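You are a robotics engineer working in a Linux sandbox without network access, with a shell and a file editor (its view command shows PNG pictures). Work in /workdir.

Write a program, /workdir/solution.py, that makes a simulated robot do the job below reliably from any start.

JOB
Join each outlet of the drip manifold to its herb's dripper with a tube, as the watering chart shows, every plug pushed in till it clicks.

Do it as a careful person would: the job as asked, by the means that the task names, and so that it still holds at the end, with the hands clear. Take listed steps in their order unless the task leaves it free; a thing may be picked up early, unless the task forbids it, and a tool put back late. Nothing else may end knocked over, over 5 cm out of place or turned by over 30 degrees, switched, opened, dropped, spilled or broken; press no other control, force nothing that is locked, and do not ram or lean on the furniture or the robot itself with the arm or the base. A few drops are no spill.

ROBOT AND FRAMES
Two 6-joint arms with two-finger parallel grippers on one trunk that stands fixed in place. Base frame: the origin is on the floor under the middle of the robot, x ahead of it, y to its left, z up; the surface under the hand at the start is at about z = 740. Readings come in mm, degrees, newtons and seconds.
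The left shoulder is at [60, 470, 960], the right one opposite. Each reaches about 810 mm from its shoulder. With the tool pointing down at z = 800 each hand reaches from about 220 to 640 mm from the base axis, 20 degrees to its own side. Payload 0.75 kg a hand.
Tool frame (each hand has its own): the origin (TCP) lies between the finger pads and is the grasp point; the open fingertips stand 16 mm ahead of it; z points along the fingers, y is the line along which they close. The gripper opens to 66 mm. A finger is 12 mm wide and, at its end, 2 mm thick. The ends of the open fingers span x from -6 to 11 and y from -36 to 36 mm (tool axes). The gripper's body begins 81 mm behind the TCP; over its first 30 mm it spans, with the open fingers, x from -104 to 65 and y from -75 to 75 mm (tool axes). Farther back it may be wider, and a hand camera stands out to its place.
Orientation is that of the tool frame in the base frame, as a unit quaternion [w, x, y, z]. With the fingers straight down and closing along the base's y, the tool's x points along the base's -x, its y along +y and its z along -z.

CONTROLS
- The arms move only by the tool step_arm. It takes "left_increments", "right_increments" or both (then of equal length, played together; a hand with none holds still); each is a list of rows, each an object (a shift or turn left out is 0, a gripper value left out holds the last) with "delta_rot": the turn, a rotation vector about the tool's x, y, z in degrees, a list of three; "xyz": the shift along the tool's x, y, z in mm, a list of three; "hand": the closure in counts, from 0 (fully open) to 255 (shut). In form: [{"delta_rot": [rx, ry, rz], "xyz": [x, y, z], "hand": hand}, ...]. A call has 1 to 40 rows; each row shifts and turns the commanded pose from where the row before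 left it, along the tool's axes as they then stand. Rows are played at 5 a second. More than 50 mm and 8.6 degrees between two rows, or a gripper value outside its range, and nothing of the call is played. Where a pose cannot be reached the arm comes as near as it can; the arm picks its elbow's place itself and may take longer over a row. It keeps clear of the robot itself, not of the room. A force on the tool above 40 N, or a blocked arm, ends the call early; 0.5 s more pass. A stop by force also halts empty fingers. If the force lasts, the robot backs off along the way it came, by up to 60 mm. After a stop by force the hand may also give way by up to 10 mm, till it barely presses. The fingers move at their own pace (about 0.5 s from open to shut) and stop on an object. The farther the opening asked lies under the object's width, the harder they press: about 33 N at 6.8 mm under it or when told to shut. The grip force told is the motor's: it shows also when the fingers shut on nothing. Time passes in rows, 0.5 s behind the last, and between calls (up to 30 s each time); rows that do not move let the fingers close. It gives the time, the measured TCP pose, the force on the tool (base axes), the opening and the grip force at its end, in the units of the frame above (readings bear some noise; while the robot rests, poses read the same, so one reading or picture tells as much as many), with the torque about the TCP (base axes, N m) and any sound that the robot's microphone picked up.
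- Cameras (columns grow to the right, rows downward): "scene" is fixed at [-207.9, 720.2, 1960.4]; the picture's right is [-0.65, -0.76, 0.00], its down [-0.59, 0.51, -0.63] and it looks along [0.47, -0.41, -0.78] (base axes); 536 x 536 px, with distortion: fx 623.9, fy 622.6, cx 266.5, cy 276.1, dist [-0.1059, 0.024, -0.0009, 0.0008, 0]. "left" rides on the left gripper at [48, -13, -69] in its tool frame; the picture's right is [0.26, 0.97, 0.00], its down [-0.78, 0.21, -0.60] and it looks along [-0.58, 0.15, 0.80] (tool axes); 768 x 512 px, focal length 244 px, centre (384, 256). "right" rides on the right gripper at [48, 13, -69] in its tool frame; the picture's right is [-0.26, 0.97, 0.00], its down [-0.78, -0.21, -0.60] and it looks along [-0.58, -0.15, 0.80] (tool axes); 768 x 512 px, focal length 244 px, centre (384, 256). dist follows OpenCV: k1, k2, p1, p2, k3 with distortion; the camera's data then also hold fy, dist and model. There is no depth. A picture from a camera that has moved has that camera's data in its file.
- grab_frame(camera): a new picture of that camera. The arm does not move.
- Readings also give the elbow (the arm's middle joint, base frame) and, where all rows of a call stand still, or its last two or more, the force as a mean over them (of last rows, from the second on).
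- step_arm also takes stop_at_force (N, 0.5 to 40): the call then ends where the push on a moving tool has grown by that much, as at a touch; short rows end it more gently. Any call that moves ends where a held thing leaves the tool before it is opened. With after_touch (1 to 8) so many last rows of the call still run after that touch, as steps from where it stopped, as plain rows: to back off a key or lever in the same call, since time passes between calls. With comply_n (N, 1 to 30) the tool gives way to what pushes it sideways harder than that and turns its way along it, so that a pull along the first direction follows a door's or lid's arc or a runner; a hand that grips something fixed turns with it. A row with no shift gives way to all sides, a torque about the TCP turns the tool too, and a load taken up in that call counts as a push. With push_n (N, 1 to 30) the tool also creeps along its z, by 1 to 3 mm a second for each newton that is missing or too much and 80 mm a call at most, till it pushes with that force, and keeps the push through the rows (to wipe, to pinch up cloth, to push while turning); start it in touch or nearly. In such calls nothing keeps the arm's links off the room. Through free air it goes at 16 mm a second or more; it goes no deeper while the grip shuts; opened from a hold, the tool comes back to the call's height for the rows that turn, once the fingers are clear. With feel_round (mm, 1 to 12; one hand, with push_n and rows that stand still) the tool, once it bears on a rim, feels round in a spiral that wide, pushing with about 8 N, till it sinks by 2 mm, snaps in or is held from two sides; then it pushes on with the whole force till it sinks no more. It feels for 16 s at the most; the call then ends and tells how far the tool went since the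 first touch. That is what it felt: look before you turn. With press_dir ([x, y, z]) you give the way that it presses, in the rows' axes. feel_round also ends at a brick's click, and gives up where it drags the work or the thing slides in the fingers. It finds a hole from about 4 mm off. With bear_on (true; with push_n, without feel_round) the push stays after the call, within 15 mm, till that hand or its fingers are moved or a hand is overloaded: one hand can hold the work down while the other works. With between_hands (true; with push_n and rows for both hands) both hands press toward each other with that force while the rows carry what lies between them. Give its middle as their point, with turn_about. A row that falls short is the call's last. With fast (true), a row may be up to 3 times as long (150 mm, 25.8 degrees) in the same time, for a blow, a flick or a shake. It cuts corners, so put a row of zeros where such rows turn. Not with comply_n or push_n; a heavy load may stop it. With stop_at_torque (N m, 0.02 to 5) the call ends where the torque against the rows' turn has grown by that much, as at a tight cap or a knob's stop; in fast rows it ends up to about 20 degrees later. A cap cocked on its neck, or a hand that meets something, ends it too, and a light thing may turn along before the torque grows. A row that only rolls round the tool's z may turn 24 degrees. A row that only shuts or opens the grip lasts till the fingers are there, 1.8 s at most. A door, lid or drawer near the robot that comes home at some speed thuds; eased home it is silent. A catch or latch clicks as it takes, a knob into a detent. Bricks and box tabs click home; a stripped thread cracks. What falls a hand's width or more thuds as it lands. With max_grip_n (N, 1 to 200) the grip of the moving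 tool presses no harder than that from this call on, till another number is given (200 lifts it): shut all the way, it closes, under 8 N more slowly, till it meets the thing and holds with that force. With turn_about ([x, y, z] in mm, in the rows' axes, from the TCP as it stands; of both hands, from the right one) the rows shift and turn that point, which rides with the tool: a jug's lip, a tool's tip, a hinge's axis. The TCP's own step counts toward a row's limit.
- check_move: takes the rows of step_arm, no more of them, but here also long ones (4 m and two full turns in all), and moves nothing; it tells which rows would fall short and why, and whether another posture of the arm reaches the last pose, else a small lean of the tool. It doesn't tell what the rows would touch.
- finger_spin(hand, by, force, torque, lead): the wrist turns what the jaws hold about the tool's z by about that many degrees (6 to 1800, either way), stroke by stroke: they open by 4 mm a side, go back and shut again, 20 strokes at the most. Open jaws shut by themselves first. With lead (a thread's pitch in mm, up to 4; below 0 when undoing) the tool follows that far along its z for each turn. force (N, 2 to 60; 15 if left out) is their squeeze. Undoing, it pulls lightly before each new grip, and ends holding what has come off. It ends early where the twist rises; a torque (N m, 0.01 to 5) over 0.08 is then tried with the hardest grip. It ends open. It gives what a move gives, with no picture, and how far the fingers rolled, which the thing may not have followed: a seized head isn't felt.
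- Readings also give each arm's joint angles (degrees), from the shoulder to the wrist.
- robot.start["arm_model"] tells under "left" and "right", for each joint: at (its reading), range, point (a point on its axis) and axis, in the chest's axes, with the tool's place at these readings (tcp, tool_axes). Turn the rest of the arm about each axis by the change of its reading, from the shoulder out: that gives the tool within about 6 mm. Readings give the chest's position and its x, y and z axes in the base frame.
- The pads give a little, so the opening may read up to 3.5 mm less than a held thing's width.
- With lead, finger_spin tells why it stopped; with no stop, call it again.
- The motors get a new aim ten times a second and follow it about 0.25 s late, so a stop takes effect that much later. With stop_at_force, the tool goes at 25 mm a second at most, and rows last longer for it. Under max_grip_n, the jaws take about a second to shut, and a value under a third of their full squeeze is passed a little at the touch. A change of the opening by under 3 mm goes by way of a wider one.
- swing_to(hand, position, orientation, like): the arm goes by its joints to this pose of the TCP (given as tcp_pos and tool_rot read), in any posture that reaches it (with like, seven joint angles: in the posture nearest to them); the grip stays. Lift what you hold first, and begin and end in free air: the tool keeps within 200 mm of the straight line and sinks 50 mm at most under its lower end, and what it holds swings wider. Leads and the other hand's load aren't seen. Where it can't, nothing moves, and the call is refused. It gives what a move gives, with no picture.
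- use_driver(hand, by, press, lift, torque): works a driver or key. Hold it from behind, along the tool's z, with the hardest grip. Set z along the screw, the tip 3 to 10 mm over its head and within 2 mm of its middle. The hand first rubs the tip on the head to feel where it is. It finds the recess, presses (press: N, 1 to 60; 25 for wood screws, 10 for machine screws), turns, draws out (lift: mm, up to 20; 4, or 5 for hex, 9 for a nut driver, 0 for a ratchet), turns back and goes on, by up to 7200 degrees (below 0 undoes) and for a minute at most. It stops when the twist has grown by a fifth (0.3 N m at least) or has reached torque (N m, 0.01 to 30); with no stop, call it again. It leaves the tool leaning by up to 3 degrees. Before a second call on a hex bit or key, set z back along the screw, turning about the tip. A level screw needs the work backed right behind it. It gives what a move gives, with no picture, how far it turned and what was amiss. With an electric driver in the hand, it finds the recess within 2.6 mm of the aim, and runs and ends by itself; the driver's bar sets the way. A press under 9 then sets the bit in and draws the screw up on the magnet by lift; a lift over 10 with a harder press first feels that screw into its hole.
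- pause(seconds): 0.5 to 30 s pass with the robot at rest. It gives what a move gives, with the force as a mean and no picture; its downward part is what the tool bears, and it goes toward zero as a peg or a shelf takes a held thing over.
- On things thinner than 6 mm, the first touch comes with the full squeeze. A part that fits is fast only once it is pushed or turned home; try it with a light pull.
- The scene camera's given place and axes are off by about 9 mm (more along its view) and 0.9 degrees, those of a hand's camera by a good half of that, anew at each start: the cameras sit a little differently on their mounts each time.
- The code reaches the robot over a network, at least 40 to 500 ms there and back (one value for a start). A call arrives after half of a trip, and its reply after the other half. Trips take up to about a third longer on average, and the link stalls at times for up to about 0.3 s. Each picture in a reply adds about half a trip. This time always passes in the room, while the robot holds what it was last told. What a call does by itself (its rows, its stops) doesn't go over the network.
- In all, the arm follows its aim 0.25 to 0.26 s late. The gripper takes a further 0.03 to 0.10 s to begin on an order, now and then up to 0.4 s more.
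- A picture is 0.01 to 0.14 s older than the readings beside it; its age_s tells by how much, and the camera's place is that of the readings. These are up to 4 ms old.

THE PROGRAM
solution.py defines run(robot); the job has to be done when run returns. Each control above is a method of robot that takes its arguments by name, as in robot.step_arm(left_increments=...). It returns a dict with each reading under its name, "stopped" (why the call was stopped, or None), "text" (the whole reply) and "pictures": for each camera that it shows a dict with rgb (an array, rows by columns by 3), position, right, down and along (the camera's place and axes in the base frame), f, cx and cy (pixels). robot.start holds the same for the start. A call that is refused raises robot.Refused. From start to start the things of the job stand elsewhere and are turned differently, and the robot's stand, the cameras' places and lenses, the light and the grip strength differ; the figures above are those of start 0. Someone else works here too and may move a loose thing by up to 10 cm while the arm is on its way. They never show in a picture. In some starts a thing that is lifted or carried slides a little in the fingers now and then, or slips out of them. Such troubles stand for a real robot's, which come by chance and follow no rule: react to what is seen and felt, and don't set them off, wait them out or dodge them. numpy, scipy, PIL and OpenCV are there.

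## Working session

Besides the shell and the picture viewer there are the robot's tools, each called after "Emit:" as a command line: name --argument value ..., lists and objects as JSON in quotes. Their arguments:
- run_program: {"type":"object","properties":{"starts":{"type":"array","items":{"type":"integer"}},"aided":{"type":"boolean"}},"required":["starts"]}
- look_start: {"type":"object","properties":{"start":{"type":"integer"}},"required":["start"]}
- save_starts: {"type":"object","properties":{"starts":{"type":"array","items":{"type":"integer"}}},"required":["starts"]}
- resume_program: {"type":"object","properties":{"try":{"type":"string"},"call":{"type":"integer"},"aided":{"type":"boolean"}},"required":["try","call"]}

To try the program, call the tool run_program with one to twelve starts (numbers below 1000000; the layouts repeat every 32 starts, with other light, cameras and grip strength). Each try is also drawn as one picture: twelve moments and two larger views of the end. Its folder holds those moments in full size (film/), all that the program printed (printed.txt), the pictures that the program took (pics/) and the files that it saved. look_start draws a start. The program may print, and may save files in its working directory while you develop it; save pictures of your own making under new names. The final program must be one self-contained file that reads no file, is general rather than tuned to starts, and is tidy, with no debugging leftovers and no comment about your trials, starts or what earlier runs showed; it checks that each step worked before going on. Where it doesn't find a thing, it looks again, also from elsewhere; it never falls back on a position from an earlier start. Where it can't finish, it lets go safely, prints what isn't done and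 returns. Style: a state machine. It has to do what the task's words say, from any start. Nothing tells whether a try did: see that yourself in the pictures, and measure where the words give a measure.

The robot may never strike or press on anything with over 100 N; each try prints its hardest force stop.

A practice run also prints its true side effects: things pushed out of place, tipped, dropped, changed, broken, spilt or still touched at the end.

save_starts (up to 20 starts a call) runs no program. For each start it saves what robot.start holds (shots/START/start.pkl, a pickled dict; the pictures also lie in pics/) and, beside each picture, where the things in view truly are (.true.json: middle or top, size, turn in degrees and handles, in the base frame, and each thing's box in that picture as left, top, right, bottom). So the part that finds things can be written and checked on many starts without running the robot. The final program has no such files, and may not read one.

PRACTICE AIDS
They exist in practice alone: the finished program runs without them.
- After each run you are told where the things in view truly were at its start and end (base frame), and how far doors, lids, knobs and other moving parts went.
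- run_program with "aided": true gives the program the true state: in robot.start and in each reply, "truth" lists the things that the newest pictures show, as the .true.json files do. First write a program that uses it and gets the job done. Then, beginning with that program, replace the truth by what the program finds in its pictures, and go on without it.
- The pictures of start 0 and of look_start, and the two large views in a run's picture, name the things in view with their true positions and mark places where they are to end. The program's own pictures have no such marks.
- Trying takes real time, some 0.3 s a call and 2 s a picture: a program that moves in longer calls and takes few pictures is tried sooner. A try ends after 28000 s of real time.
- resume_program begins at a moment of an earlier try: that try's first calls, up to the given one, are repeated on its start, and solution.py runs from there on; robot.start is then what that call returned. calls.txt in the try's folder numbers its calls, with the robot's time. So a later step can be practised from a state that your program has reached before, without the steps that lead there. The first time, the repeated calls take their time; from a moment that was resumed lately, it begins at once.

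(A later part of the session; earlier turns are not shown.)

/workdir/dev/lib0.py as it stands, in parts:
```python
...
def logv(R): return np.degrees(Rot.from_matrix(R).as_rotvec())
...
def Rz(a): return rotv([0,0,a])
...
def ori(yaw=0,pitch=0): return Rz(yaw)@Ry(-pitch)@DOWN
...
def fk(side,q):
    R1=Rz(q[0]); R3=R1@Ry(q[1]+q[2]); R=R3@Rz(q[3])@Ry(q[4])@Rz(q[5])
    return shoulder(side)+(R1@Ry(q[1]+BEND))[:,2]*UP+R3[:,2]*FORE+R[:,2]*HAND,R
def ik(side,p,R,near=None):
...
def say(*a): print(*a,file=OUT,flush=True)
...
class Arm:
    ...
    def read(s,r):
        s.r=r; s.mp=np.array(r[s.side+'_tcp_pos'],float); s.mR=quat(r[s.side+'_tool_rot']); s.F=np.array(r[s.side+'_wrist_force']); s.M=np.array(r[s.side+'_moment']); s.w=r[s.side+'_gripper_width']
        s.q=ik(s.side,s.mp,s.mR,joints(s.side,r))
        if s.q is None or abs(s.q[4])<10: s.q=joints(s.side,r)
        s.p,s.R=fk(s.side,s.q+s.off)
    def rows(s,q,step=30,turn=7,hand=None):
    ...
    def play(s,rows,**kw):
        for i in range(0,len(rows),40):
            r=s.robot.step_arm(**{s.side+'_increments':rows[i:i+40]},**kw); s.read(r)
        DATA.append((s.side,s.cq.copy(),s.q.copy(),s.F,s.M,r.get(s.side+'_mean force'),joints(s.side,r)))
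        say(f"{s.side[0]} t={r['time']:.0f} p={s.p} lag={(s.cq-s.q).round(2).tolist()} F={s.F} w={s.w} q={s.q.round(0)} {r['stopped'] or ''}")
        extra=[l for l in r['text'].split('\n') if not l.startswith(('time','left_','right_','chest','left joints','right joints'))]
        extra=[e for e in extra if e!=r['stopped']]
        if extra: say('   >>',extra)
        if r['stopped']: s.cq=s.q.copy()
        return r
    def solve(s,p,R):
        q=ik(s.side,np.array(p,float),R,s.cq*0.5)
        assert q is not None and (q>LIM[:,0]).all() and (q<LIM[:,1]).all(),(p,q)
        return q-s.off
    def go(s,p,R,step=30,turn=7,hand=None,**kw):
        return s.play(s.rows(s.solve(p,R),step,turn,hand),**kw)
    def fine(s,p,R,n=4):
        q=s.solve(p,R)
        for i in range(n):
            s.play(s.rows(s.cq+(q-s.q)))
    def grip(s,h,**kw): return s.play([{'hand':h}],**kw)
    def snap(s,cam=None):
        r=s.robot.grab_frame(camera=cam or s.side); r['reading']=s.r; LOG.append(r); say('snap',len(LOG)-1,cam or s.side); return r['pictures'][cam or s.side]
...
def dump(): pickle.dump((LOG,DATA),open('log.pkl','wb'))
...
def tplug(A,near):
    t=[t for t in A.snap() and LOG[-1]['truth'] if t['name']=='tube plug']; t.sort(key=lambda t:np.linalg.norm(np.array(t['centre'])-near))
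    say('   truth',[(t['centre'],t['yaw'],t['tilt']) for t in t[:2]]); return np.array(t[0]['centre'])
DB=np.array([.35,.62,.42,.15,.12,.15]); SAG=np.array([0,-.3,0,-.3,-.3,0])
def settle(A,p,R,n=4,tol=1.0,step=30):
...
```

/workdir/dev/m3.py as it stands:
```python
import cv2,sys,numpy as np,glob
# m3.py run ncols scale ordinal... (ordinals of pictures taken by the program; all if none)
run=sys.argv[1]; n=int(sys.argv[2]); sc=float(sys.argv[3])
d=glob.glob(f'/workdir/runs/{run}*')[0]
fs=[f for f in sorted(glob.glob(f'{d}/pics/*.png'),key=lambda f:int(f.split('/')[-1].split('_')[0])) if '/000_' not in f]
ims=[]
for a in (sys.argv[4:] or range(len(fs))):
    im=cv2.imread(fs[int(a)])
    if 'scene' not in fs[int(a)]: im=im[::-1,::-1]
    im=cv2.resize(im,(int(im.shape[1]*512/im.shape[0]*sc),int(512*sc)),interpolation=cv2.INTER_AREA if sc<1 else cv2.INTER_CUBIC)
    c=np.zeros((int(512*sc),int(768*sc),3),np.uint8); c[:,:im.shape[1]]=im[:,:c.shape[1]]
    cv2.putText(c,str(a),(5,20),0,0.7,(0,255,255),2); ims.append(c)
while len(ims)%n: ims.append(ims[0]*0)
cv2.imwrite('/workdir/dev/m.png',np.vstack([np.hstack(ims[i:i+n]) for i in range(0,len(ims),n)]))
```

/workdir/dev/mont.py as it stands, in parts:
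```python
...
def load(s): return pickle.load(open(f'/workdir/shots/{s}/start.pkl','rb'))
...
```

Emit:
resume_program --try "012_start0" --call 124 --aided true

```text
start 0: the program ran to its end; ended at 154 s after 9 calls; force stops 0; side effects: none; picture: runs/014_start0/film.png
truly, at the start (base frame, mm): drip tube middle [558.0, 322.0, 743.0]; tube plug middle [476.0, 317.0, 747.0], turned -117.0 degrees; tube plug middle [459.0, 283.0, 747.0], turned -117.0 degrees; drip tube middle [441.0, 471.0, 743.0]; tube plug middle [332.0, 452.0, 747.0], turned -57.0 degrees; tube plug middle [352.0, 420.0, 747.0], turned -57.0 degrees; drip tube middle [617.0, 572.0, 743.0]; tube plug middle [512.0, 543.0, 747.0], turned -64.0 degrees; tube plug middle [528.0, 509.0, 747.0], turned -64.0 degrees; drip tube middle [470.0, -190.0, 743.0]; tube plug middle [391.0, -111.0, 747.0], turned -124.0 degrees; tube plug middle [362.0, -163.0, 747.0], turned -116.0 degrees; drip tube middle [465.0, -244.0, 745.0]; tube plug middle [357.0, -236.0, 747.0], turned -85.0 degrees; tube plug middle [359.0, -277.0, 747.0], turned -80.0 degrees; drip tube middle [426.0, -341.0, 743.0]
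truly, at the end (base frame, mm): drip tube middle [558.0, 322.0, 743.0]; tube plug middle [476.0, 317.0, 747.0], turned -117.0 degrees; tube plug middle [459.0, 283.0, 747.0], turned -117.0 degrees; drip tube middle [492.0, 122.0, 869.0]; tube plug middle [485.0, 125.0, 759.0], turned -113.0 degrees; tube plug middle [431.0, 154.0, 800.0], turned -103.0 degrees; drip tube middle [617.0, 572.0, 743.0]; tube plug middle [512.0, 543.0, 747.0], turned -64.0 degrees; tube plug middle [528.0, 509.0, 747.0], turned -64.0 degrees; drip tube middle [470.0, -190.0, 743.0]; tube plug middle [391.0, -111.0, 747.0], turned -124.0 degrees; tube plug middle [362.0, -163.0, 747.0], turned -116.0 degrees; drip tube middle [465.0, -244.0, 745.0]; tube plug middle [359.0, -277.0, 747.0], turned -80.0 degrees; drip tube middle [426.0, -341.0, 743.0]; tube plug middle [317.0, -336.0, 747.0], turned -83.0 degrees
```

```bash
cd /workdir; cat $(ls -d runs/* | tail -1)/out.txt | grep -v '^\(right\|left_\|chest\|time\)' | cut -c1-400
```

```text
snap 0 left
   truth [([436.0, 151.0, 826.0], -102.0, 4), ([487.0, 123.0, 759.0], -110.0, 28)]
pt [7.5 1.7 7.5]
l t=133 p=[427.8 152.9 843.9] lag=[0.07, -1.44, 0.07, -0.29, 0.07, 0.48] F=[ 1.7 -2.1 -2.9] w=12.6 q=[ -53.   25.  117.   95.   33. -118.] 
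l t=135 p=[429.6 151.8 820.9] lag=[0.56, 0.01, -0.75, -1.28, 0.08, 1.08] F=[-0.1  0.3  2. ] w=12.6 q=[ -53.   28.  117.  103.   33. -127.] 
l t=136 p=[431.9 153.2 823. ] lag=[0.61, -0.06, -0.68, -0.83, 0.05, 1.04] F=[-0.6  0.5  1.4] w=12.6 q=[ -53.   28.  117.  103.   34. -127.] 
snap 1 left
   truth [([434.0, 156.0, 812.0], -102.0, 3), ([486.0, 124.0, 759.0], -112.0, 30)]
l t=152 p=[429.3 151.8 809.7] lag=[1.72, -2.86, -0.9, -5.51, -2.99, 7.68] F=[-0.7  0.7  2.4] w=12.6 q=[ -54.   31.  117.  108.   37. -134.] stopped in row 5 (left hand): it sank and bears again, or is held from two sides; the commanded pose is now the measured one
   >> ['the left tool went since the first touch: [-3.6, -2.9, -10.1]', 'heard: snap']
left joints allow a turn about the tool's z of: [310.0, -40.0]
the left tool went since the first touch: [-3.6, -2.9, -10.1]
heard: snap
stopped in row 5 (left hand): it sank and bears again, or is held from two sides; the commanded pose is now the measured one
snap 2 left
   truth [([431.0, 154.0, 800.0], -103.0, 6), ([486.0, 127.0, 757.0], -111.0, 38)]
l t=154 p=[429.  152.1 809.4] lag=[0.04, -0.02, -0.01, 0.2, -0.06, -0.15] F=[-1.   1.1  0.7] w=34.4 q=[ -54.   31.  117.  108.   38. -133.] 
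snap 3 left
   truth [([431.0, 154.0, 800.0], -103.0, 4), ([485.0, 125.0, 759.0], -113.0, 31)]
```

```bash
cd /workdir; cat > dev/e1.py <<'E'
def run(robot):
    A=[Arm(robot,'left'),Arm(robot,'right')]
    rng=np.random.default_rng(0); D=[]
    def both(qs,step=30):
        R=[a.rows(q,step=step) for a,q in zip(A,qs)]; n=max(map(len,R)); R=[r+[{}]*(n-len(r)) for r in R]
        r=robot.step_arm(left_increments=R[0],right_increments=R[1])
        for a in A: a.read(r)
        D.append([(a.cq.copy(),a.q.copy(),a.F) for a in A]); say(r['time'],r['stopped'],[(a.cq-a.q).round(2).tolist() for a in A])
    both([a.cq for a in A])
    for P,az,pt in (((430,250,950),-10,50),((500,300,900),-80,50),((350,300,1100),-30,80),((400,400,850),0,0)):
        q=[ik('left',np.array(P,float),ori(az,pt),A[0].cq*.5),ik('right',np.array(P,float)*[1,-1,1],ori(-az,pt),A[1].cq*.5)]
        both(q)
        for amp in (3,3,2,2,1.5,1.5,1,1,.6,.6):
            both([x+rng.uniform(-amp,amp,6) for x in q],step=10)
        both([a.cq for a in A]); both([a.cq for a in A])
    pickle.dump(D,open('d.pkl','wb'))
E
cat dev/lib0.py dev/e1.py > solution.py
```

```text
(no output)
```

Emit:
run_program --starts '[0,1,2]'

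```text
start 0: the program ran to its end; ended at 78 s after 53 calls; force stops 0; side effects: none; picture: runs/015_start0/film.png
truly, at the start (base frame, mm): drip tube middle [558.0, 322.0, 743.0]; tube plug middle [476.0, 317.0, 747.0], turned -117.0 degrees; tube plug middle [459.0, 283.0, 747.0], turned -117.0 degrees; drip tube middle [441.0, 471.0, 743.0]; tube plug middle [332.0, 452.0, 747.0], turned -57.0 degrees; tube plug middle [352.0, 420.0, 747.0], turned -57.0 degrees; drip tube middle [617.0, 572.0, 743.0]; tube plug middle [512.0, 543.0, 747.0], turned -64.0 degrees; tube plug middle [528.0, 509.0, 747.0], turned -64.0 degrees; drip tube middle [470.0, -190.0, 743.0]; tube plug middle [391.0, -111.0, 747.0], turned -124.0 degrees; tube plug middle [362.0, -163.0, 747.0], turned -116.0 degrees; drip tube middle [465.0, -244.0, 745.0]; tube plug middle [357.0, -236.0, 747.0], turned -85.0 degrees; tube plug middle [359.0, -277.0, 747.0], turned -80.0 degrees; drip tube middle [426.0, -341.0, 743.0]
truly, at the end (base frame, mm): drip tube middle [558.0, 322.0, 743.0]; tube plug middle [476.0, 317.0, 747.0], turned -117.0 degrees; tube plug middle [459.0, 283.0, 747.0], turned -117.0 degrees; drip tube middle [441.0, 471.0, 743.0]; tube plug middle [332.0, 452.0, 747.0], turned -57.0 degrees; tube plug middle [352.0, 420.0, 747.0], turned -57.0 degrees; drip tube middle [617.0, 572.0, 743.0]; tube plug middle [512.0, 543.0, 747.0], turned -64.0 degrees; tube plug middle [528.0, 509.0, 747.0], turned -64.0 degrees; drip tube middle [470.0, -190.0, 743.0]; tube plug middle [391.0, -111.0, 747.0], turned -124.0 degrees; tube plug middle [362.0, -163.0, 747.0], turned -116.0 degrees; drip tube middle [465.0, -244.0, 745.0]; tube plug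 middle [357.0, -236.0, 747.0], turned -85.0 degrees; tube plug middle [359.0, -277.0, 747.0], turned -80.0 degrees; drip tube middle [426.0, -341.0, 743.0]

start 1: the program ran to its end; ended at 75 s after 53 calls; force stops 0; side effects: none; picture: runs/015_start1/film.png
truly, at the start (base frame, mm): drip tube middle [489.0, 327.0, 743.0]; tube plug middle [384.0, 302.0, 747.0], turned -71.0 degrees; tube plug middle [397.0, 266.0, 747.0], turned -71.0 degrees; drip tube middle [486.0, 434.0, 743.0]; tube plug middle [380.0, 418.0, 747.0], turned -74.0 degrees; tube plug middle [383.0, 402.0, 747.0], turned -80.0 degrees; drip tube middle [515.0, 513.0, 745.0]; tube plug middle [420.0, 553.0, 749.0], turned 58.0 degrees; tube plug middle [411.0, 538.0, 747.0], turned 82.0 degrees; drip tube middle [595.0, -209.0, 757.0]; tube plug middle [511.0, -197.0, 747.0], turned -114.0 degrees; tube plug middle [496.0, -232.0, 747.0], turned -114.0 degrees; drip tube middle [419.0, -228.0, 743.0]; tube plug middle [345.0, -148.0, 747.0], turned -127.0 degrees; tube plug middle [323.0, -178.0, 747.0], turned -127.0 degrees; drip tube middle [603.0, -337.0, 743.0]
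truly, at the end (base frame, mm): drip tube middle [489.0, 327.0, 743.0]; tube plug middle [384.0, 302.0, 747.0], turned -71.0 degrees; tube plug middle [397.0, 266.0, 747.0], turned -71.0 degrees; drip tube middle [486.0, 434.0, 743.0]; tube plug middle [380.0, 418.0, 747.0], turned -74.0 degrees; tube plug middle [383.0, 402.0, 747.0], turned -80.0 degrees; drip tube middle [515.0, 513.0, 745.0]; tube plug middle [420.0, 553.0, 749.0], turned 58.0 degrees; tube plug middle [411.0, 538.0, 747.0], turned 82.0 degrees; drip tube middle [595.0, -209.0, 757.0]; tube plug middle [511.0, -197.0, 747.0], turned -114.0 degrees; tube plug middle [496.0, -232.0, 747.0], turned -114.0 degrees; drip tube middle [419.0, -228.0, 743.0]; tube plug middle [345.0, -148.0, 747.0], turned -127.0 degrees; tube plug middle [323.0, -178.0, 747.0], turned -127.0 degrees; drip tube middle [603.0, -337.0, 743.0]

start 2: the program ran to its end; ended at 73 s after 53 calls; force stops 0; side effects: none; picture: runs/015_start2/film.png
truly, at the start (base frame, mm): drip tube middle [536.0, 374.0, 743.0]; tube plug middle [425.0, 378.0, 747.0], turned -59.0 degrees; tube plug middle [444.0, 346.0, 747.0], turned -59.0 degrees; drip tube middle [652.0, 401.0, 743.0]; tube plug middle [550.0, 439.0, 747.0], turned -101.0 degrees; tube plug middle [543.0, 402.0, 747.0], turned -101.0 degrees; drip tube middle [446.0, 426.0, 743.0]; tube plug middle [353.0, 464.0, 747.0], turned -118.0 degrees; tube plug middle [335.0, 431.0, 747.0], turned -118.0 degrees; drip tube middle [473.0, -128.0, 770.0]; tube plug middle [389.0, -70.0, 747.0], turned -104.0 degrees; tube plug middle [378.0, -107.0, 747.0], turned -105.0 degrees; drip tube middle [579.0, -223.0, 743.0]; tube plug middle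 [478.0, -262.0, 747.0], turned -59.0 degrees; tube plug middle [497.0, -294.0, 747.0], turned -59.0 degrees; drip tube middle [410.0, -360.0, 743.0]
truly, at the end (base frame, mm): drip tube middle [536.0, 374.0, 743.0]; tube plug middle [425.0, 378.0, 747.0], turned -59.0 degrees; tube plug middle [444.0, 346.0, 747.0], turned -59.0 degrees; drip tube middle [652.0, 401.0, 743.0]; tube plug middle [550.0, 439.0, 747.0], turned -101.0 degrees; tube plug middle [543.0, 402.0, 747.0], turned -101.0 degrees; drip tube middle [446.0, 426.0, 743.0]; tube plug middle [353.0, 464.0, 747.0], turned -118.0 degrees; tube plug middle [335.0, 431.0, 747.0], turned -118.0 degrees; drip tube middle [473.0, -128.0, 770.0]; tube plug middle [389.0, -70.0, 747.0], turned -104.0 degrees; tube plug middle [378.0, -107.0, 747.0], turned -105.0 degrees; drip tube middle [579.0, -223.0, 743.0]; tube plug middle [478.0, -262.0, 747.0], turned -59.0 degrees; tube plug middle [497.0, -294.0, 747.0], turned -59.0 degrees; drip tube middle [410.0, -360.0, 743.0]
```

```bash
cd /workdir; ls -la --time-style=full-iso runs/01[5-7]*/out.txt; head -16 runs/015*/out.txt
```

```text
-rw-r--r-- 1 agent agent 5000 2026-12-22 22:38:16.252304441 +0000 runs/015_start0/out.txt
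-rw-r--r-- 1 agent agent 4976 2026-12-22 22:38:13.936304344 +0000 runs/015_start1/out.txt
-rw-r--r-- 1 agent agent 4834 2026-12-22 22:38:16.172304438 +0000 runs/015_start2/out.txt
==> runs/015_start0/out.txt <==
0.9 None [[-0.01, -0.04, 0.05, 0.03, -0.12, -0.01], [-0.0, 0.05, -0.07, 0.06, -0.07, 0.12]]
4.6 None [[-0.15, -0.83, 0.73, 0.45, -0.74, -0.63], [0.02, -0.45, 0.3, 0.52, 0.48, -0.97]]
5.9 None [[0.37, -0.47, -0.59, -0.33, -0.17, 0.03], [0.6, 0.86, 0.06, -0.01, 0.72, -0.58]]
7.6 None [[0.31, -0.57, 0.31, -0.71, -0.15, 0.31], [-0.11, 0.06, -0.99, -1.09, 0.55, 0.54]]
9.0 None [[-0.31, 0.36, 0.54, 0.19, -0.48, -0.13], [0.46, 0.18, -0.19, 0.54, 0.65, -0.98]]
10.1 None [[-0.34, 0.48, 0.14, -0.49, -0.19, -0.05], [-0.14, 0.01, -0.11, 0.86, 0.32, -1.05]]
11.2 None [[-0.16, -0.11, -0.4, -0.04, -0.6, -0.16], [-0.3, -0.1, -0.02, -0.1, 0.48, -1.32]]
12.8 None [[0.5, -0.62, -0.48, -0.2, -0.7, 0.34], [-0.14, 0.79, -0.29, 0.12, 0.7, -0.68]]
14.2 None [[0.42, 0.27, 0.48, -0.47, -0.36, 0.32], [0.24, -0.31, 0.12, 0.27, 0.24, -1.09]]
15.2 None [[0.33, -0.16, 0.35, -0.62, -0.53, 0.7], [0.25, 0.72, -1.05, -0.02, 0.87, -0.44]]
16.3 None [[-0.02, -0.06, 0.16, -1.13, 0.02, 0.73], [-0.21, 0.26, -0.4, 0.61, 0.63, -1.38]]
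17.2 None [[-0.07, -0.36, -0.28, -1.88, -0.33, 1.49], [0.04, -0.2, 0.1, -0.02, 0.98, -0.8]]
18.2 None [[-0.05, -0.33, -0.28, -1.84, -0.35, 1.46], [0.07, -0.16, 0.04, 0.05, 1.01, -0.86]]
19.1 None [[-0.05, -0.33, -0.28, -1.84, -0.35, 1.46], [0.07, -0.15, -0.0, 0.11, 1.02, -0.93]]
22.1 None [[0.02, 0.22, -0.33, 0.51, -0.14, 0.04], [-0.15, 0.06, -0.73, -1.61, 0.26, 0.45]]
23.6 None [[-0.33, -0.15, 0.41, 0.23, -0.38, -0.44], [0.26, -1.0, -1.03, -1.48, 0.39, 0.79]]

==> runs/015_start1/out.txt <==
0.9 None [[0.02, -0.07, 0.08, -0.02, -0.18, -0.1], [0.03, 0.09, -0.15, -0.16, 0.09, 0.14]]
4.4 None [[-0.15, -0.78, 0.55, 0.02, -0.44, 0.33], [-0.03, -0.2, -0.08, 0.8, 0.43, -1.42]]
5.8 None [[0.21, -0.62, -0.36, 0.3, 0.06, -0.09], [0.57, 1.0, -0.25, 0.34, 0.86, -1.02]]
7.5 None [[0.55, -0.47, 0.49, 0.14, -0.4, 0.11], [0.13, -0.33, -0.81, 0.24, 0.79, -0.49]]
9.0 None [[-0.14, 0.47, 0.48, 0.74, -0.07, -0.29], [0.37, -0.17, -0.24, 0.7, 0.52, -1.27]]
10.2 None [[-0.44, 0.29, 0.18, -0.24, 0.01, -0.12], [-0.04, -0.14, 0.07, -0.17, 0.38, 0.09]]
11.5 None [[-0.36, -0.32, 0.03, 1.03, 0.11, -0.94], [0.02, -0.21, 0.08, 0.13, 0.5, -0.72]]
13.1 None [[0.26, -0.67, -0.66, -0.32, 0.19, 0.45], [-0.06, 0.68, -0.2, 1.03, 0.65, -1.54]]
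14.5 None [[0.26, 0.43, 0.41, 0.4, 0.15, -0.29], [0.22, -0.15, -0.02, 0.16, 0.26, -0.64]]
15.4 None [[0.17, -0.01, 0.37, 0.14, -0.01, 0.06], [0.3, 0.87, -0.79, -0.25, 0.72, -0.12]]
16.4 None [[-0.02, 0.11, 0.21, -0.35, -0.05, 0.31], [-0.09, 0.41, -0.02, -0.19, 0.41, -0.41]]
17.4 None [[-0.15, -0.21, -0.21, -0.77, 0.21, 0.97], [-0.11, -0.06, 0.05, 0.01, 0.57, -0.63]]
18.4 None [[-0.17, -0.2, -0.22, -0.56, 0.25, 1.03], [-0.11, -0.04, -0.03, 0.12, 0.58, -0.75]]
19.3 None [[-0.17, -0.2, -0.22, -0.56, 0.25, 1.03], [-0.04, -0.02, 0.03, -0.38, 0.63, -0.23]]
22.2 None [[0.12, -0.14, -0.16, 0.46, 0.11, 0.37], [0.01, -0.08, -0.72, -1.74, 0.28, 0.75]]
23.6 None [[-0.07, -0.6, 0.45, 0.17, -0.0, -0.17], [0.34, -1.4, -0.29, -0.91, 0.79, 0.52]]

==> runs/015_start2/out.txt <==
0.9 None [[0.05, -0.02, 0.03, -0.1, -0.06, 0.07], [-0.0, 0.11, -0.21, 0.03, 0.26, 0.12]]
4.3 None [[-0.08, -0.51, 0.28, -0.48, -0.64, 0.51], [-0.11, -0.6, 0.24, 0.7, 0.51, -1.2]]
5.6 None [[0.22, -0.49, -0.79, -0.49, 0.28, 0.43], [0.42, 0.82, -0.22, 1.19, 0.75, -1.68]]
7.4 None [[0.39, -0.42, 0.21, -1.24, -0.05, 1.15], [-0.31, -0.27, -0.67, -0.16, 0.3, -0.25]]
8.7 None [[-0.19, 0.41, 0.41, -0.39, -0.36, 0.84], [0.32, -0.16, -0.02, 0.75, 0.13, -1.24]]
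9.8 None [[-0.03, 0.44, 0.08, -1.06, -0.59, 0.77], [-0.03, -0.24, 0.09, -0.01, 0.46, 0.03]]
10.8 None [[-0.13, -0.11, -0.61, -1.13, -0.26, 0.7], [-0.19, -0.34, 0.2, -0.68, 0.49, -0.44]]
12.3 None [[0.45, -0.47, -0.62, -0.03, -0.34, 0.05], [-0.28, 0.77, -0.26, 0.26, 0.46, -0.84]]
13.5 None [[0.2, 0.48, 0.31, -0.87, 0.13, 0.55], [0.32, -0.4, 0.15, 0.39, 0.32, -1.17]]
14.5 None [[0.11, 0.01, 0.52, 0.35, -0.28, -0.24], [0.31, 0.64, -0.63, -0.16, 0.59, -0.29]]
15.5 None [[-0.11, 0.13, 0.29, -0.77, -0.09, 0.68], [-0.21, 0.19, 0.08, -0.44, 0.01, -0.28]]
16.3 None [[-0.17, -0.18, -0.04, -1.19, -0.0, 0.68], [-0.21, -0.35, 0.1, 0.17, 0.63, -1.09]]
17.2 None [[-0.22, -0.15, -0.11, -1.33, 0.14, 0.83], [-0.23, -0.35, 0.12, 0.1, 0.5, -1.0]]
18.1 None [[-0.2, -0.14, -0.13, -1.33, 0.14, 0.84], [-0.22, -0.34, 0.1, 0.11, 0.52, -1.0]]
20.9 None [[0.34, 0.47, -0.86, 0.79, -0.49, -0.11], [-0.23, -0.06, -0.21, -1.15, 0.25, 0.06]]
22.2 None [[-0.14, -0.13, 0.4, 0.61, -0.2, -0.79], [0.45, -1.4, -0.21, -0.99, 0.68, 0.42]]
```

```bash
cd /workdir; cat > dev/e.py <<'E'
exec(open('dev/lib0.py').read())
np.set_printoptions(precision=2)
import matplotlib
E
python3 -c "import matplotlib" ; cat > dev/e.py <<'E'
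exec(open('dev/lib0.py').read())
np.set_printoptions(precision=2)
W=260; img=np.full((2*W,6*W,3),255,np.uint8)
for s in range(3):
    D=pickle.load(open(f'runs/015_start{s}/d.pkl','rb'))
    for a in range(2):
        cq=np.array([d[a][0] for d in D]); q=np.array([d[a][1] for d in D])
        for j in range(6):
            cv2.line(img,(j*W,a*W+W//2),(j*W+W,a*W+W//2),(0,0,0),1); cv2.line(img,(j*W+W//2,a*W),(j*W+W//2,a*W+W),(0,0,0),1)
            for k in (-1,1): cv2.line(img,(j*W,a*W+W//2+60*k),(j*W+W,a*W+W//2+60*k),(200,200,200),1)
            for i in range(1,len(D)):
                x=np.clip(cq[i,j]-q[i-1,j],-4,4); y=cq[i,j]-q[i,j]
                cv2.circle(img,(int(j*W+W/2+x*30),int(a*W+W/2-y*60)),3,[(255,0,0),(0,160,0),(0,0,255),(0,0,0)][(i-1)//13],-1 if s==0 else 1)
cv2.imwrite('dev/m.png',img)
E
python3 dev/e.py
```

```text
Traceback (most recent call last):
  File "<string>", line 1, in <module>
    import matplotlib
ModuleNotFoundError: No module named 'matplotlib'
```

View /workdir/dev/m.png

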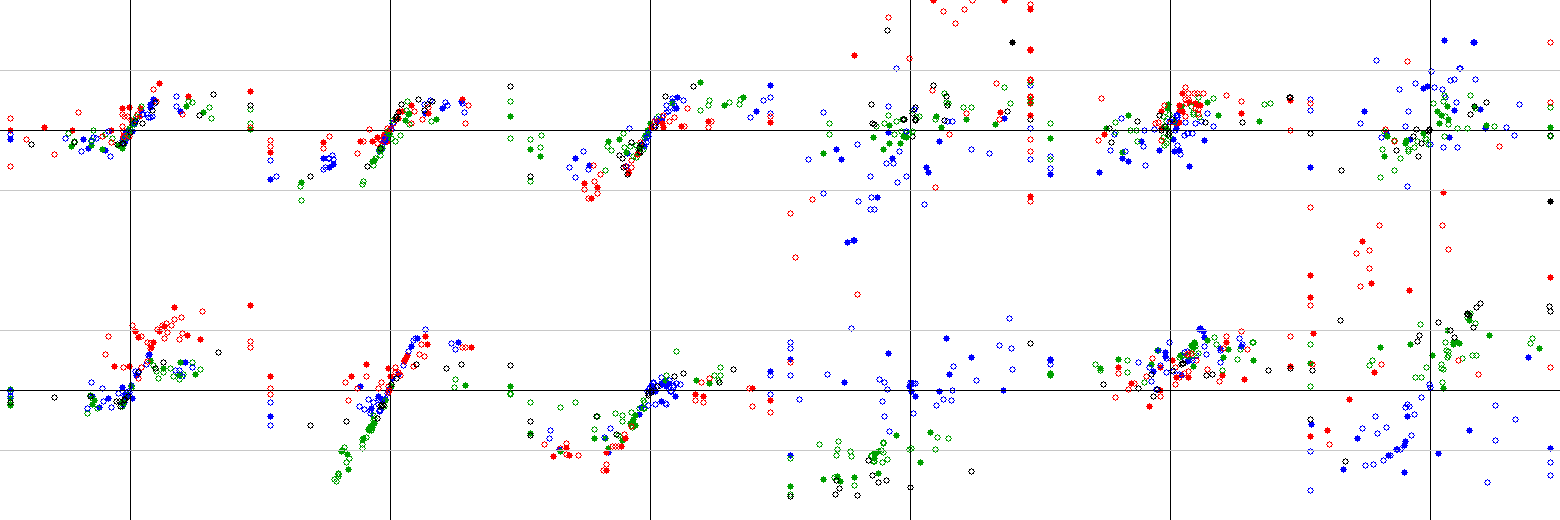

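```bash
cd /workdir; cat > dev/e.py <<'E'
exec(open('dev/lib0.py').read())
np.set_printoptions(precision=2)
for s in range(1):
    D=pickle.load(open(f'runs/015_start{s}/d.pkl','rb'))
    for a,side in enumerate(('left','right')):
        cq=np.array([d[a][0] for d in D]); q=np.array([d[a][1] for d in D])
        for i in range(1,28):
            c=fk(side,cq[i]); m=fk(side,q[i]); c0=fk(side,cq[i-1])
            print(side[0],i,'move',c[0]-c0[0],'err',c[0]-m[0],'rot',logv(c[1]@m[1].T),'dq',q[i]-q[i-1] if i%13!=1 else '','F',D[i][a][2])
E
python3 dev/e.py | head -30; python3 - <<'E'
import pickle
r=pickle.load(open('/workdir/shots/0/start.pkl','rb')); print(r['text']); print(r['arm_model'])
E
```

```text
l 1 move [-28.7 -94.8 -72.5] err [-3.6 -1.1  1.8] rot [-0.73 -0.1  -0.59] dq  F [ 4.2 -2.2 -1.2]
l 2 move [12.5   3.05 25.24] err [3.2  0.05 7.04] rot [-0.98 -0.61  0.4 ] dq [ 0.3  -1.74 -1.43 -2.12  1.31  1.82] F [ 0.9  0.6 -2.4]
l 3 move [-10.68  23.37 -15.64] err [-0.98  2.62  1.21] rot [-0.47  0.16  0.41] dq [ 1.39 -1.32  3.24  1.34  0.28 -2.51] F [ 3.4 -2.9 -0.6]
l 4 move [ -5.92 -14.4  -16.52] err [-3.6  -1.67 -5.92] rot [ 0.3   0.69 -0.71] dq [-1.07  1.41  0.38  2.97 -1.11  0.79] F [-0.2 -0.1  0.3]
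l 5 move [ -4.17  -4.42 -15.86] err [-2.67 -1.99 -4.88] rot [-0.04  0.75 -0.13] dq [-0.48  1.9   0.14 -1.81 -0.74 -1.4 ] F [-1.1  1.4  0.6]
l 6 move [-0.14 -8.13  9.42] err [ 0.59 -4.62  3.05] rot [-0.87 -0.21 -0.48] dq [-1.37  0.03 -0.34 -0.66  1.25 -0.51] F [-0.9  1.9 -0.1]
l 7 move [11.93 -7.79 28.3 ] err [ 3.11 -0.72  7.44] rot [-1.01 -0.64 -0.14] dq [ 0.29 -1.4  -2.01  1.18 -1.63  1.34] F [-0.3 -0.2 -2.6]
l 8 move [ -4.08   8.54 -21.76] err [-1.07  3.43 -5.62] rot [0.23 0.83 0.23] dq [ 0.25  0.93  0.27 -0.12  0.51  0.5 ] F [ 0.6 -0.2  1.2]
l 9 move [-1.76 -2.58  1.42] err [-1.13  1.75 -1.9 ] rot [-0.04  0.48 -0.15] dq [ 0.05 -0.02  0.55  1.16 -0.84 -0.91] F [ 1.8 -2.3  0.1]
l 10 move [-0.98  1.24 -1.35] err [-1.71  0.89 -1.85] rot [-0.03  0.57  0.23] dq [ 0.1  -0.    0.23  0.03  0.19 -0.81] F [ 1.3 -0.9  0.1]
l 11 move [ 0.27 -0.86  3.24] err [-1.04 -2.06  2.2 ] rot [-0.61  0.39 -0.12] dq [-0.08  0.01  0.11 -0.2   0.64 -1.02] F [ 1.7 -0.2 -1.3]
l 12 move [0. 0. 0.] err [-0.94 -2.06  2.1 ] rot [-0.61  0.39 -0.12] dq [-0.01 -0.03  0.01 -0.04  0.01  0.04] F [ 1.  -0.7 -0.3]
l 13 move [0. 0. 0.] err [-0.94 -2.06  2.1 ] rot [-0.61  0.39 -0.12] dq [0. 0. 0. 0. 0. 0.] F [ 0.4 -0.6  0.2]
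l 14 move [ 73.04  51.96 -46.5 ] err [ 0.4  0.6 -1.1] rot [ 0.34 -0.09 -0.42] dq  F [-3.8  0.3  1. ]
l 15 move [-22.61  -7.64  -8.69] err [-4.61 -2.44 -0.69] rot [-0.04  0.78 -0.44] dq [-0.59 -0.04  2.06  0.66 -1.21 -1.07] F [ 2.2 -0.8 -0.6]
l 16 move [40.71 24.23 11.03] err [ 3.21  2.59 -0.15] rot [ 0.15 -0.31  0.29] dq [ 2.18  0.37 -3.2  -0.75  2.84  1.8 ] F [-3.6  0.1  1.2]
l 17 move [-14.05 -18.39  -8.88] err [-0.35 -1.9  -1.03] rot [ 0.17 -0.14 -0.49] dq [-1.66  1.36 -0.85  1.72 -2.13  0.45] F [-3.7  0.6  0.4]
l 18 move [-4.01 12.37 15.41] err [-0.26  2.58  4.98] rot [-0.31 -0.26  0.72] dq [ 1.47 -2.08  2.59 -2.49 -0.15 -1.31] F [ 4.4 -1.2 -2. ]
l 19 move [ 1.86 -0.42 -9.39] err [ 1.01 -1.64 -1.81] rot [ 0.26 -0.    0.05] dq [ 0.07  0.38 -1.2   2.77 -0.46 -0.6 ] F [-4.   0.7 -0.2]
l 20 move [ 8.86 -0.26  9.96] err [ 2.97 -2.2   6.25] rot [-0.18 -0.95  0.15] dq [-0.11 -0.02 -0.43 -0.56  1.36 -0.17] F [-1.4  1.  -2.7]
l 21 move [-18.15 -10.55  -6.81] err [-3.38 -1.75  0.54] rot [ 0.01 -0.16 -0.2 ] dq [-1.04 -0.04  0.88 -0.48 -1.63  1.09] F [ 2.2  0.  -0.3]
l 22 move [ 3.91  0.81 -6.82] err [-1.58 -0.74 -3.58] rot [0.18 0.3  0.15] dq [ 0.03  0.34  0.3  -1.09  0.78  0.22] F [-0.7  0.7  2.2]
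l 23 move [3.11 4.61 0.88] err [ 1.14  1.97 -0.59] rot [ 0.23 -0.    0.56] dq [-0.05 -0.02 -0.09  0.99  0.54 -0.6 ] F [-2.3  0.8 -0.2]
l 24 move [-0.07 -3.18  3.88] err [ 1.87 -0.71  2.89] rot [ 0.04 -0.86  0.02] dq [ 0.04  0.07 -0.05 -0.09 -0.43  0.18] F [-2.5 -0.1 -1.3]
l 25 move [0. 0. 0.] err [ 1.67 -0.61  2.39] rot [ 0.13 -0.75  0.06] dq [ 0.02 -0.02 -0.01 -0.12 -0.05  0.15] F [-2.1 -0.3 -0.4]
l 26 move [0. 0. 0.] err [ 1.47 -0.41  2.29] rot [ 0.13 -0.75  0.06] dq [-0.03  0.02 -0.06  0.01 -0.   -0.05] F [-2.   0.1  0. ]
l 27 move [-149.57   -1.59  199.41] err [-2.06 -0.6  -0.44] rot [-0.01  0.24 -0.42] dq  F [ 2.6 -1.2  0.6]
r 1 move [  79.5 -239.8   -5.1] err [-1.3 -2.7  0.9] rot [-0.63 -0.06 -0.04] dq  F [2.6 4.1 0.8]
r 2 move [ -4.98  -4.29 -14.27] err [-2.28  0.91 -6.47] rot [-1.51  0.51  0.45] dq [ 0.06  0.08  0.5   3.13  1.66 -3.38] F [0.9 1.1 0.5]
r 3 move [23.48  3.09 39.23] err [5.59 0.9  7.56] rot [ 0.02 -1.31 -0.26] dq [-1.13 -1.05 -2.04 -3.78 -0.71  2.75] F [-1.5  0.1 -2.5]
time: 0.0
left_tcp_pos: [458.7, 344.8, 1022.5]
left_tool_rot: [-0.01, 0.001, 1.0, 0.003]
left_wrist_force: [-0.4, 0.3, -1.1]
left_moment: [-0.01, 0.0, 0.01]
left_gripper_width: 65.9
left_grip_force: 0.0
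left_joint angles: [17.4, 12.4, 0.0, 81.0, 0.0, 87.9, 17.3]
left_elbow: [177.0, 433.1, 1240.0]
right_tcp_pos: [350.5, -10.2, 955.1]
right_tool_rot: [-0.007, -0.004, 1.0, -0.011]
right_wrist_force: [0.8, -0.9, 1.1]
right_moment: [-0.01, 0.03, 0.03]
right_gripper_width: 65.9
right_grip_force: 0.0
right_joint angles: [57.7, 43.5, 0.0, 43.1, 0.1, 94.9, 57.2]
right_elbow: [193.0, -259.1, 1137.2]
chest position: [0.0, 0.1, 959.8]
chest axes: [[1.0, 0.0, 0.0], [0.0, 1.0, 0.0], [0.0, 0.0, 1.0]]
{'left': {'at': [17.45, 12.44, 0.0, 80.97, 0.02, 87.88, 17.31], 'range': [[-175.0, 175.0], [-104.0, 70.0], [0.0, 0.0], [2.0, 178.0], [-175.0, 175.0], [-105.0, 126.0], [-175.0, 175.0]], 'point': [[60.0, 470.0, -48.0], [60.0, 470.0, 0.0], [60.0, 470.0, 0.0], [177.1, 433.2, 280.1], [367.6, 373.3, 268.2], [462.8, 343.4, 262.3], [460.6, 344.1, 157.5]], 'axis': [[0.0, 0.0, -1.0], [0.2998, 0.954, 0.0], [0.0, 0.0, 0.0], [0.2998, 0.954, 0.0], [-0.9523, 0.2993, 0.0596], [0.2998, 0.954, -0.0004], [0.0216, -0.0063, 0.9997]], 'slides': [False, False, False, False, False, False, False], 'tcp': [458.6, 344.7, 62.6], 'tool_axes': [[-0.9998, 0.0014, 0.0208], [0.0015, 1.0, 0.0063], [-0.0208, 0.0063, -0.9998]]}, 'right': {'at': [57.7, 43.48, 0.0, 43.06, 0.08, 94.95, 57.19], 'range': [[-175.0, 175.0], [-104.0, 70.0], [0.0, 0.0], [2.0, 178.0], [-175.0, 175.0], [-105.0, 126.0], [-175.0, 175.0]], 'point': [[60.0, -470.0, -48.1], [60.0, -470.0, 0.0], [60.0, -470.0, 0.0], [193.4, -259.0, 176.7], [300.1, -90.2, 188.8], [353.4, -5.9, 194.8], [351.8, -8.1, 90.1]], 'axis': [[0.0, 0.0, 1.0], [-0.8453, 0.5343, 0.0], [0.0, 0.0, 0.0], [-0.8453, 0.5343, 0.0], [0.5333, 0.8437, 0.0604], [-0.8453, 0.5342, 0.0014], [-0.015, -0.0212, -0.9997]], 'slides': [False, False, False, False, False, False, False], 'tcp': [350.5, -10.1,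 -4.9], 'tool_axes': [[-0.9999, -0.0081, 0.0144], [-0.0084, 0.9997, -0.0211], [-0.0142, -0.0212, -0.9997]]}}
```

```bash
cd /workdir; python3 - <<'E'
s=open('dev/lib0.py').read()
s=s.replace("""        if r['stopped']: s.cq=s.q.copy()
        return r""","""        if r['stopped']: s.cq=s.q.copy()
        return r
    def move(s,p,R,n=1,tol=1.5,step=40,hand=None,**kw):
        q=s.solve(p,R)
        for i in range(n):
            e=q-s.q; q0=s.q.copy()
            cq=np.where(np.abs(e)>0.1,q+DB*np.sign(e),s.cq)
            s.play(s.rows(cq,step,hand=hand),**kw)
            d=s.q-q0; want=np.where(np.abs(d)>0.3,s.q+DB*np.sign(d),np.clip(s.cq,s.q-DB,s.q+DB))
            s.cq=s.cq+0.6*(want-s.cq); say('     err',s.p-p)
            if np.linalg.norm(s.p-p)<tol: break""")
s=s.replace("DB=np.array([.35,.62,.42,.15,.12,.15])","DB=np.array([.3,.6,.5,.15,.15,.15])")
open('dev/lib0.py','w').write(s)
E
cat > dev/e1.py <<'E'
def run(robot):
    L=Arm(robot,'left'); R=Arm(robot,'right')
    c=np.array([332,452,747.]); az=33; d=Rz(az)[:,0]
    g=c+d*51; G=ori(az,0)
    R.move([250,-150,950],ori(55,50))
    L.move([*g[:2],860],G,hand=160); L.snap()
    L.move([*g[:2],775],G,n=4); L.snap()
    L.move([*g[:2],745],G,step=3,stop_at_force=6); L.snap()
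    L.grip(255); L.snap()
    L.move([*g[:2],900],G); L.snap(); L.snap('scene')
    L.move([340,350,1100],ori(-10,20)); tplug(L,L.p-[0,0,200]); L.snap('scene')
    for P,O in (([320,60,1150],ori(-55,45)),([320,60,1150],ori(-55,45)@Rz(90)),([320,60,1150],ori(-55,45)@Rz(-90)),([320,60,1100],ori(-55,80)),([320,60,1150],ori(-55,45))):
        L.move(P,O); tplug(R,L.p-[0,0,250]); tplug(R,L.p-[0,0,250]);  L.snap('scene')
    dump()
E
cat dev/lib0.py dev/e1.py > solution.py
```

```text
(no output)
```

Emit:
run_program --starts '[0]' --aided true

```text
start 0: the program ran to its end; ended at 41 s after 35 calls; force stops 0; side effects: dl tube1 is still touched; picture: runs/016_start0/film.png
truly, at the start (base frame, mm): drip tube middle [558.0, 322.0, 743.0]; tube plug middle [476.0, 317.0, 747.0], turned -117.0 degrees; tube plug middle [459.0, 283.0, 747.0], turned -117.0 degrees; drip tube middle [441.0, 471.0, 743.0]; tube plug middle [332.0, 452.0, 747.0], turned -57.0 degrees; tube plug middle [352.0, 420.0, 747.0], turned -57.0 degrees; drip tube middle [617.0, 572.0, 743.0]; tube plug middle [512.0, 543.0, 747.0], turned -64.0 degrees; tube plug middle [528.0, 509.0, 747.0], turned -64.0 degrees; drip tube middle [470.0, -190.0, 743.0]; tube plug middle [391.0, -111.0, 747.0], turned -124.0 degrees; tube plug middle [362.0, -163.0, 747.0], turned -116.0 degrees; drip tube middle [465.0, -244.0, 745.0]; tube plug middle [357.0, -236.0, 747.0], turned -85.0 degrees; tube plug middle [359.0, -277.0, 747.0], turned -80.0 degrees; drip tube middle [426.0, -341.0, 743.0]
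truly, at the end (base frame, mm): drip tube middle [558.0, 322.0, 743.0]; tube plug middle [476.0, 317.0, 747.0], turned -117.0 degrees; tube plug middle [459.0, 283.0, 747.0], turned -117.0 degrees; drip tube middle [362.0, -5.0, 1064.0]; tube plug middle [306.0, 84.0, 1106.0], turned -50.0 degrees; tube plug middle [354.0, 8.0, 905.0], turned -59.0 degrees; drip tube middle [617.0, 573.0, 743.0]; tube plug middle [512.0, 543.0, 747.0], turned -64.0 degrees; tube plug middle [528.0, 512.0, 747.0], turned -67.0 degrees; drip tube middle [470.0, -190.0, 743.0]; tube plug middle [391.0, -111.0, 747.0], turned -124.0 degrees; tube plug middle [362.0, -163.0, 747.0], turned -116.0 degrees; drip tube middle [465.0, -244.0, 745.0]; tube plug middle [357.0, -236.0, 747.0], turned -85.0 degrees; tube plug middle [359.0, -277.0, 747.0], turned -80.0 degrees; drip tube middle [426.0, -341.0, 743.0]
```

```bash
cd /workdir; d=$(ls -d runs/* | tail -1); cat $d/out.txt | cut -c1-200; python3 dev/m3.py $(basename $d) 4 0.55 1 2 3 4 5 7 8 10 11 13 14 16 17 19 20 22
```

```text
r t=4 p=[ 248.5 -151.4  953.4] lag=[0.29, 0.34, -0.05, 3.28, 0.12, -2.9] F=[2.2 1.9 0.2] w=65.9 q=[ 62. -15. 144. -75.   5.  81.] 
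     err [-1.5 -1.4  3.4]
l t=6 p=[377.  478.6 860.8] lag=[0.33, -0.77, 0.95, 0.54, -0.31, -0.48] F=[ 4.7  0.5 -2.1] w=24.1 q=[  2.   6. 124.   2.  52. -24.] 
     err [ 2.2 -1.1  0.8]
snap 0 left
l t=8 p=[374.1 479.3 775.8] lag=[0.23, 0.84, 0.31, 0.55, -0.13, -0.25] F=[ 1.2 -0.2  1.6] w=24.1 q=[  2.  18. 128.   2.  35. -25.] 
     err [-0.6 -0.5  0.8]
snap 1 left
l t=11 p=[373.2 479.3 757.1] lag=[0.23, 2.87, -0.63, 0.58, -2.67, -0.28] F=[-0.4 -0.4  1.3] w=24.1 q=[  2.  22. 128.   2.  32. -25.] stopped in row 8 (left hand): the force on the tool changed by as m
     err [-1.6 -0.5 12.1]
snap 2 left
l t=12 p=[374.  481.9 757.3] lag=[-0.34, 0.45, -0.14, -0.42, 0.38, 0.13] F=[ 1.4  0.2 -0.5] w=3.3 q=[  2.  22. 128.   2.  32. -25.] 
snap 3 left
l t=14 p=[375.7 479.9 901.4] lag=[-0.49, -0.35, -0.5, -0.1, 0.33, -0.29] F=[-0.7  0.4 -1.8] w=3.3 q=[  2.   0. 122.   2.  59. -24.] 
     err [0.9 0.1 1.4]
snap 4 left
snap 5 scene
l t=17 p=[ 337.1  350.7 1098. ] lag=[0.37, -0.02, -1.4, -0.68, 0.41, 1.26] F=[-0.2 -0.6 -2. ] w=3.3 q=[-28. -23. 108.   9.  78. -12.] 
     err [-2.9  0.7 -2. ]
snap 6 left
   truth [([344.0, 344.0, 848.0], -11.0, 13), ([294.0, 361.0, 1070.0], -4.0, 66)]
snap 7 scene
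l t=20 p=[ 319.    58.4 1144.3] lag=[0.25, -0.07, -0.3, -1.23, -0.88, 0.43] F=[-2.1  3.1 -1.7] w=3.3 q=[-59.  -2.  87.   7.  53.   1.] 
     err [-1.  -1.6 -5.7]
snap 8 right
   truth [([338.0, -15.0, 917.0], -53.0, 4), ([305.0, 81.0, 1102.0], -56.0, 43)]
snap 9 right
   truth [([343.0, -10.0, 915.0], -59.0, 2), ([305.0, 81.0, 1102.0], -56.0, 43)]
snap 10 scene
l t=24 p=[ 318.8   58.1 1144.9] lag=[0.62, -1.03, 0.31, -0.4, -0.17, 0.72] F=[ 2.3 -4.9  1.4] w=3.3 q=[-59.  -2.  87.   6.  52.  91.] 
     err [-1.2 -1.9 -5.1]
snap 11 right
   truth [([302.0, 19.0, 870.0], -150.0, 6), ([391.0, -111.0, 747.0], -124.0, 90)]
snap 12 right
   truth [([300.0, 24.0, 870.0], -150.0, 5), ([391.0, -111.0, 747.0], -124.0, 90)]
snap 13 scene
l t=32 p=[ 320.2   60.3 1151.4] lag=[0.36, -0.46, -0.51, -0.46, -0.02, -0.51] F=[-0.3 -2.  -1.5] w=3.3 q=[-59.  -2.  87.   6.  52. -88.] 
     err [0.2 0.3 1.4]
snap 14 right
   truth [([358.0, 62.0, 876.0], 33.0, 2), ([391.0, -111.0, 747.0], -124.0, 90)]
snap 15 right
   truth [([356.0, 66.0, 875.0], 32.0, 1), ([391.0, -111.0, 747.0], -124.0, 90)]
snap 16 scene
l t=36 p=[ 318.6   60.1 1099.3] lag=[-0.38, -0.43, 0.37, -1.71, -0.55, 1.69] F=[ 3.7 -3.2 -0.8] w=3.3 q=[-59.  -7. 123. -12. -14.  19.] 
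     err [-1.4  0.1 -0.7]
snap 17 right
   truth [([375.0, 17.0, 911.0], -52.0, 8), ([318.0, 60.0, 1052.0], -41.0, 11)]
snap 18 right
   truth [([372.0, 13.0, 910.0], -48.0, 5), ([320.0, 61.0, 1051.0], -40.0, 11)]
snap 19 scene
l t=40 p=[ 320.9   61.5 1148.3] lag=[0.25, 0.79, -1.05, -0.28, 0.52, -0.14] F=[-2.8  3.5 -3.2] w=3.3 q=[-59.  -2.  87.   6.  52.   2.] 
     err [ 0.9  1.5 -1.7]
snap 20 right
   truth [([353.0, 0.0, 904.0], -59.0, 2), ([306.0, 84.0, 1106.0], -51.0, 42)]
snap 21 right
   truth [([353.0, 4.0, 905.0], -59.0, 2), ([306.0, 84.0, 1106.0], -50.0, 42)]
snap 22 scene
```

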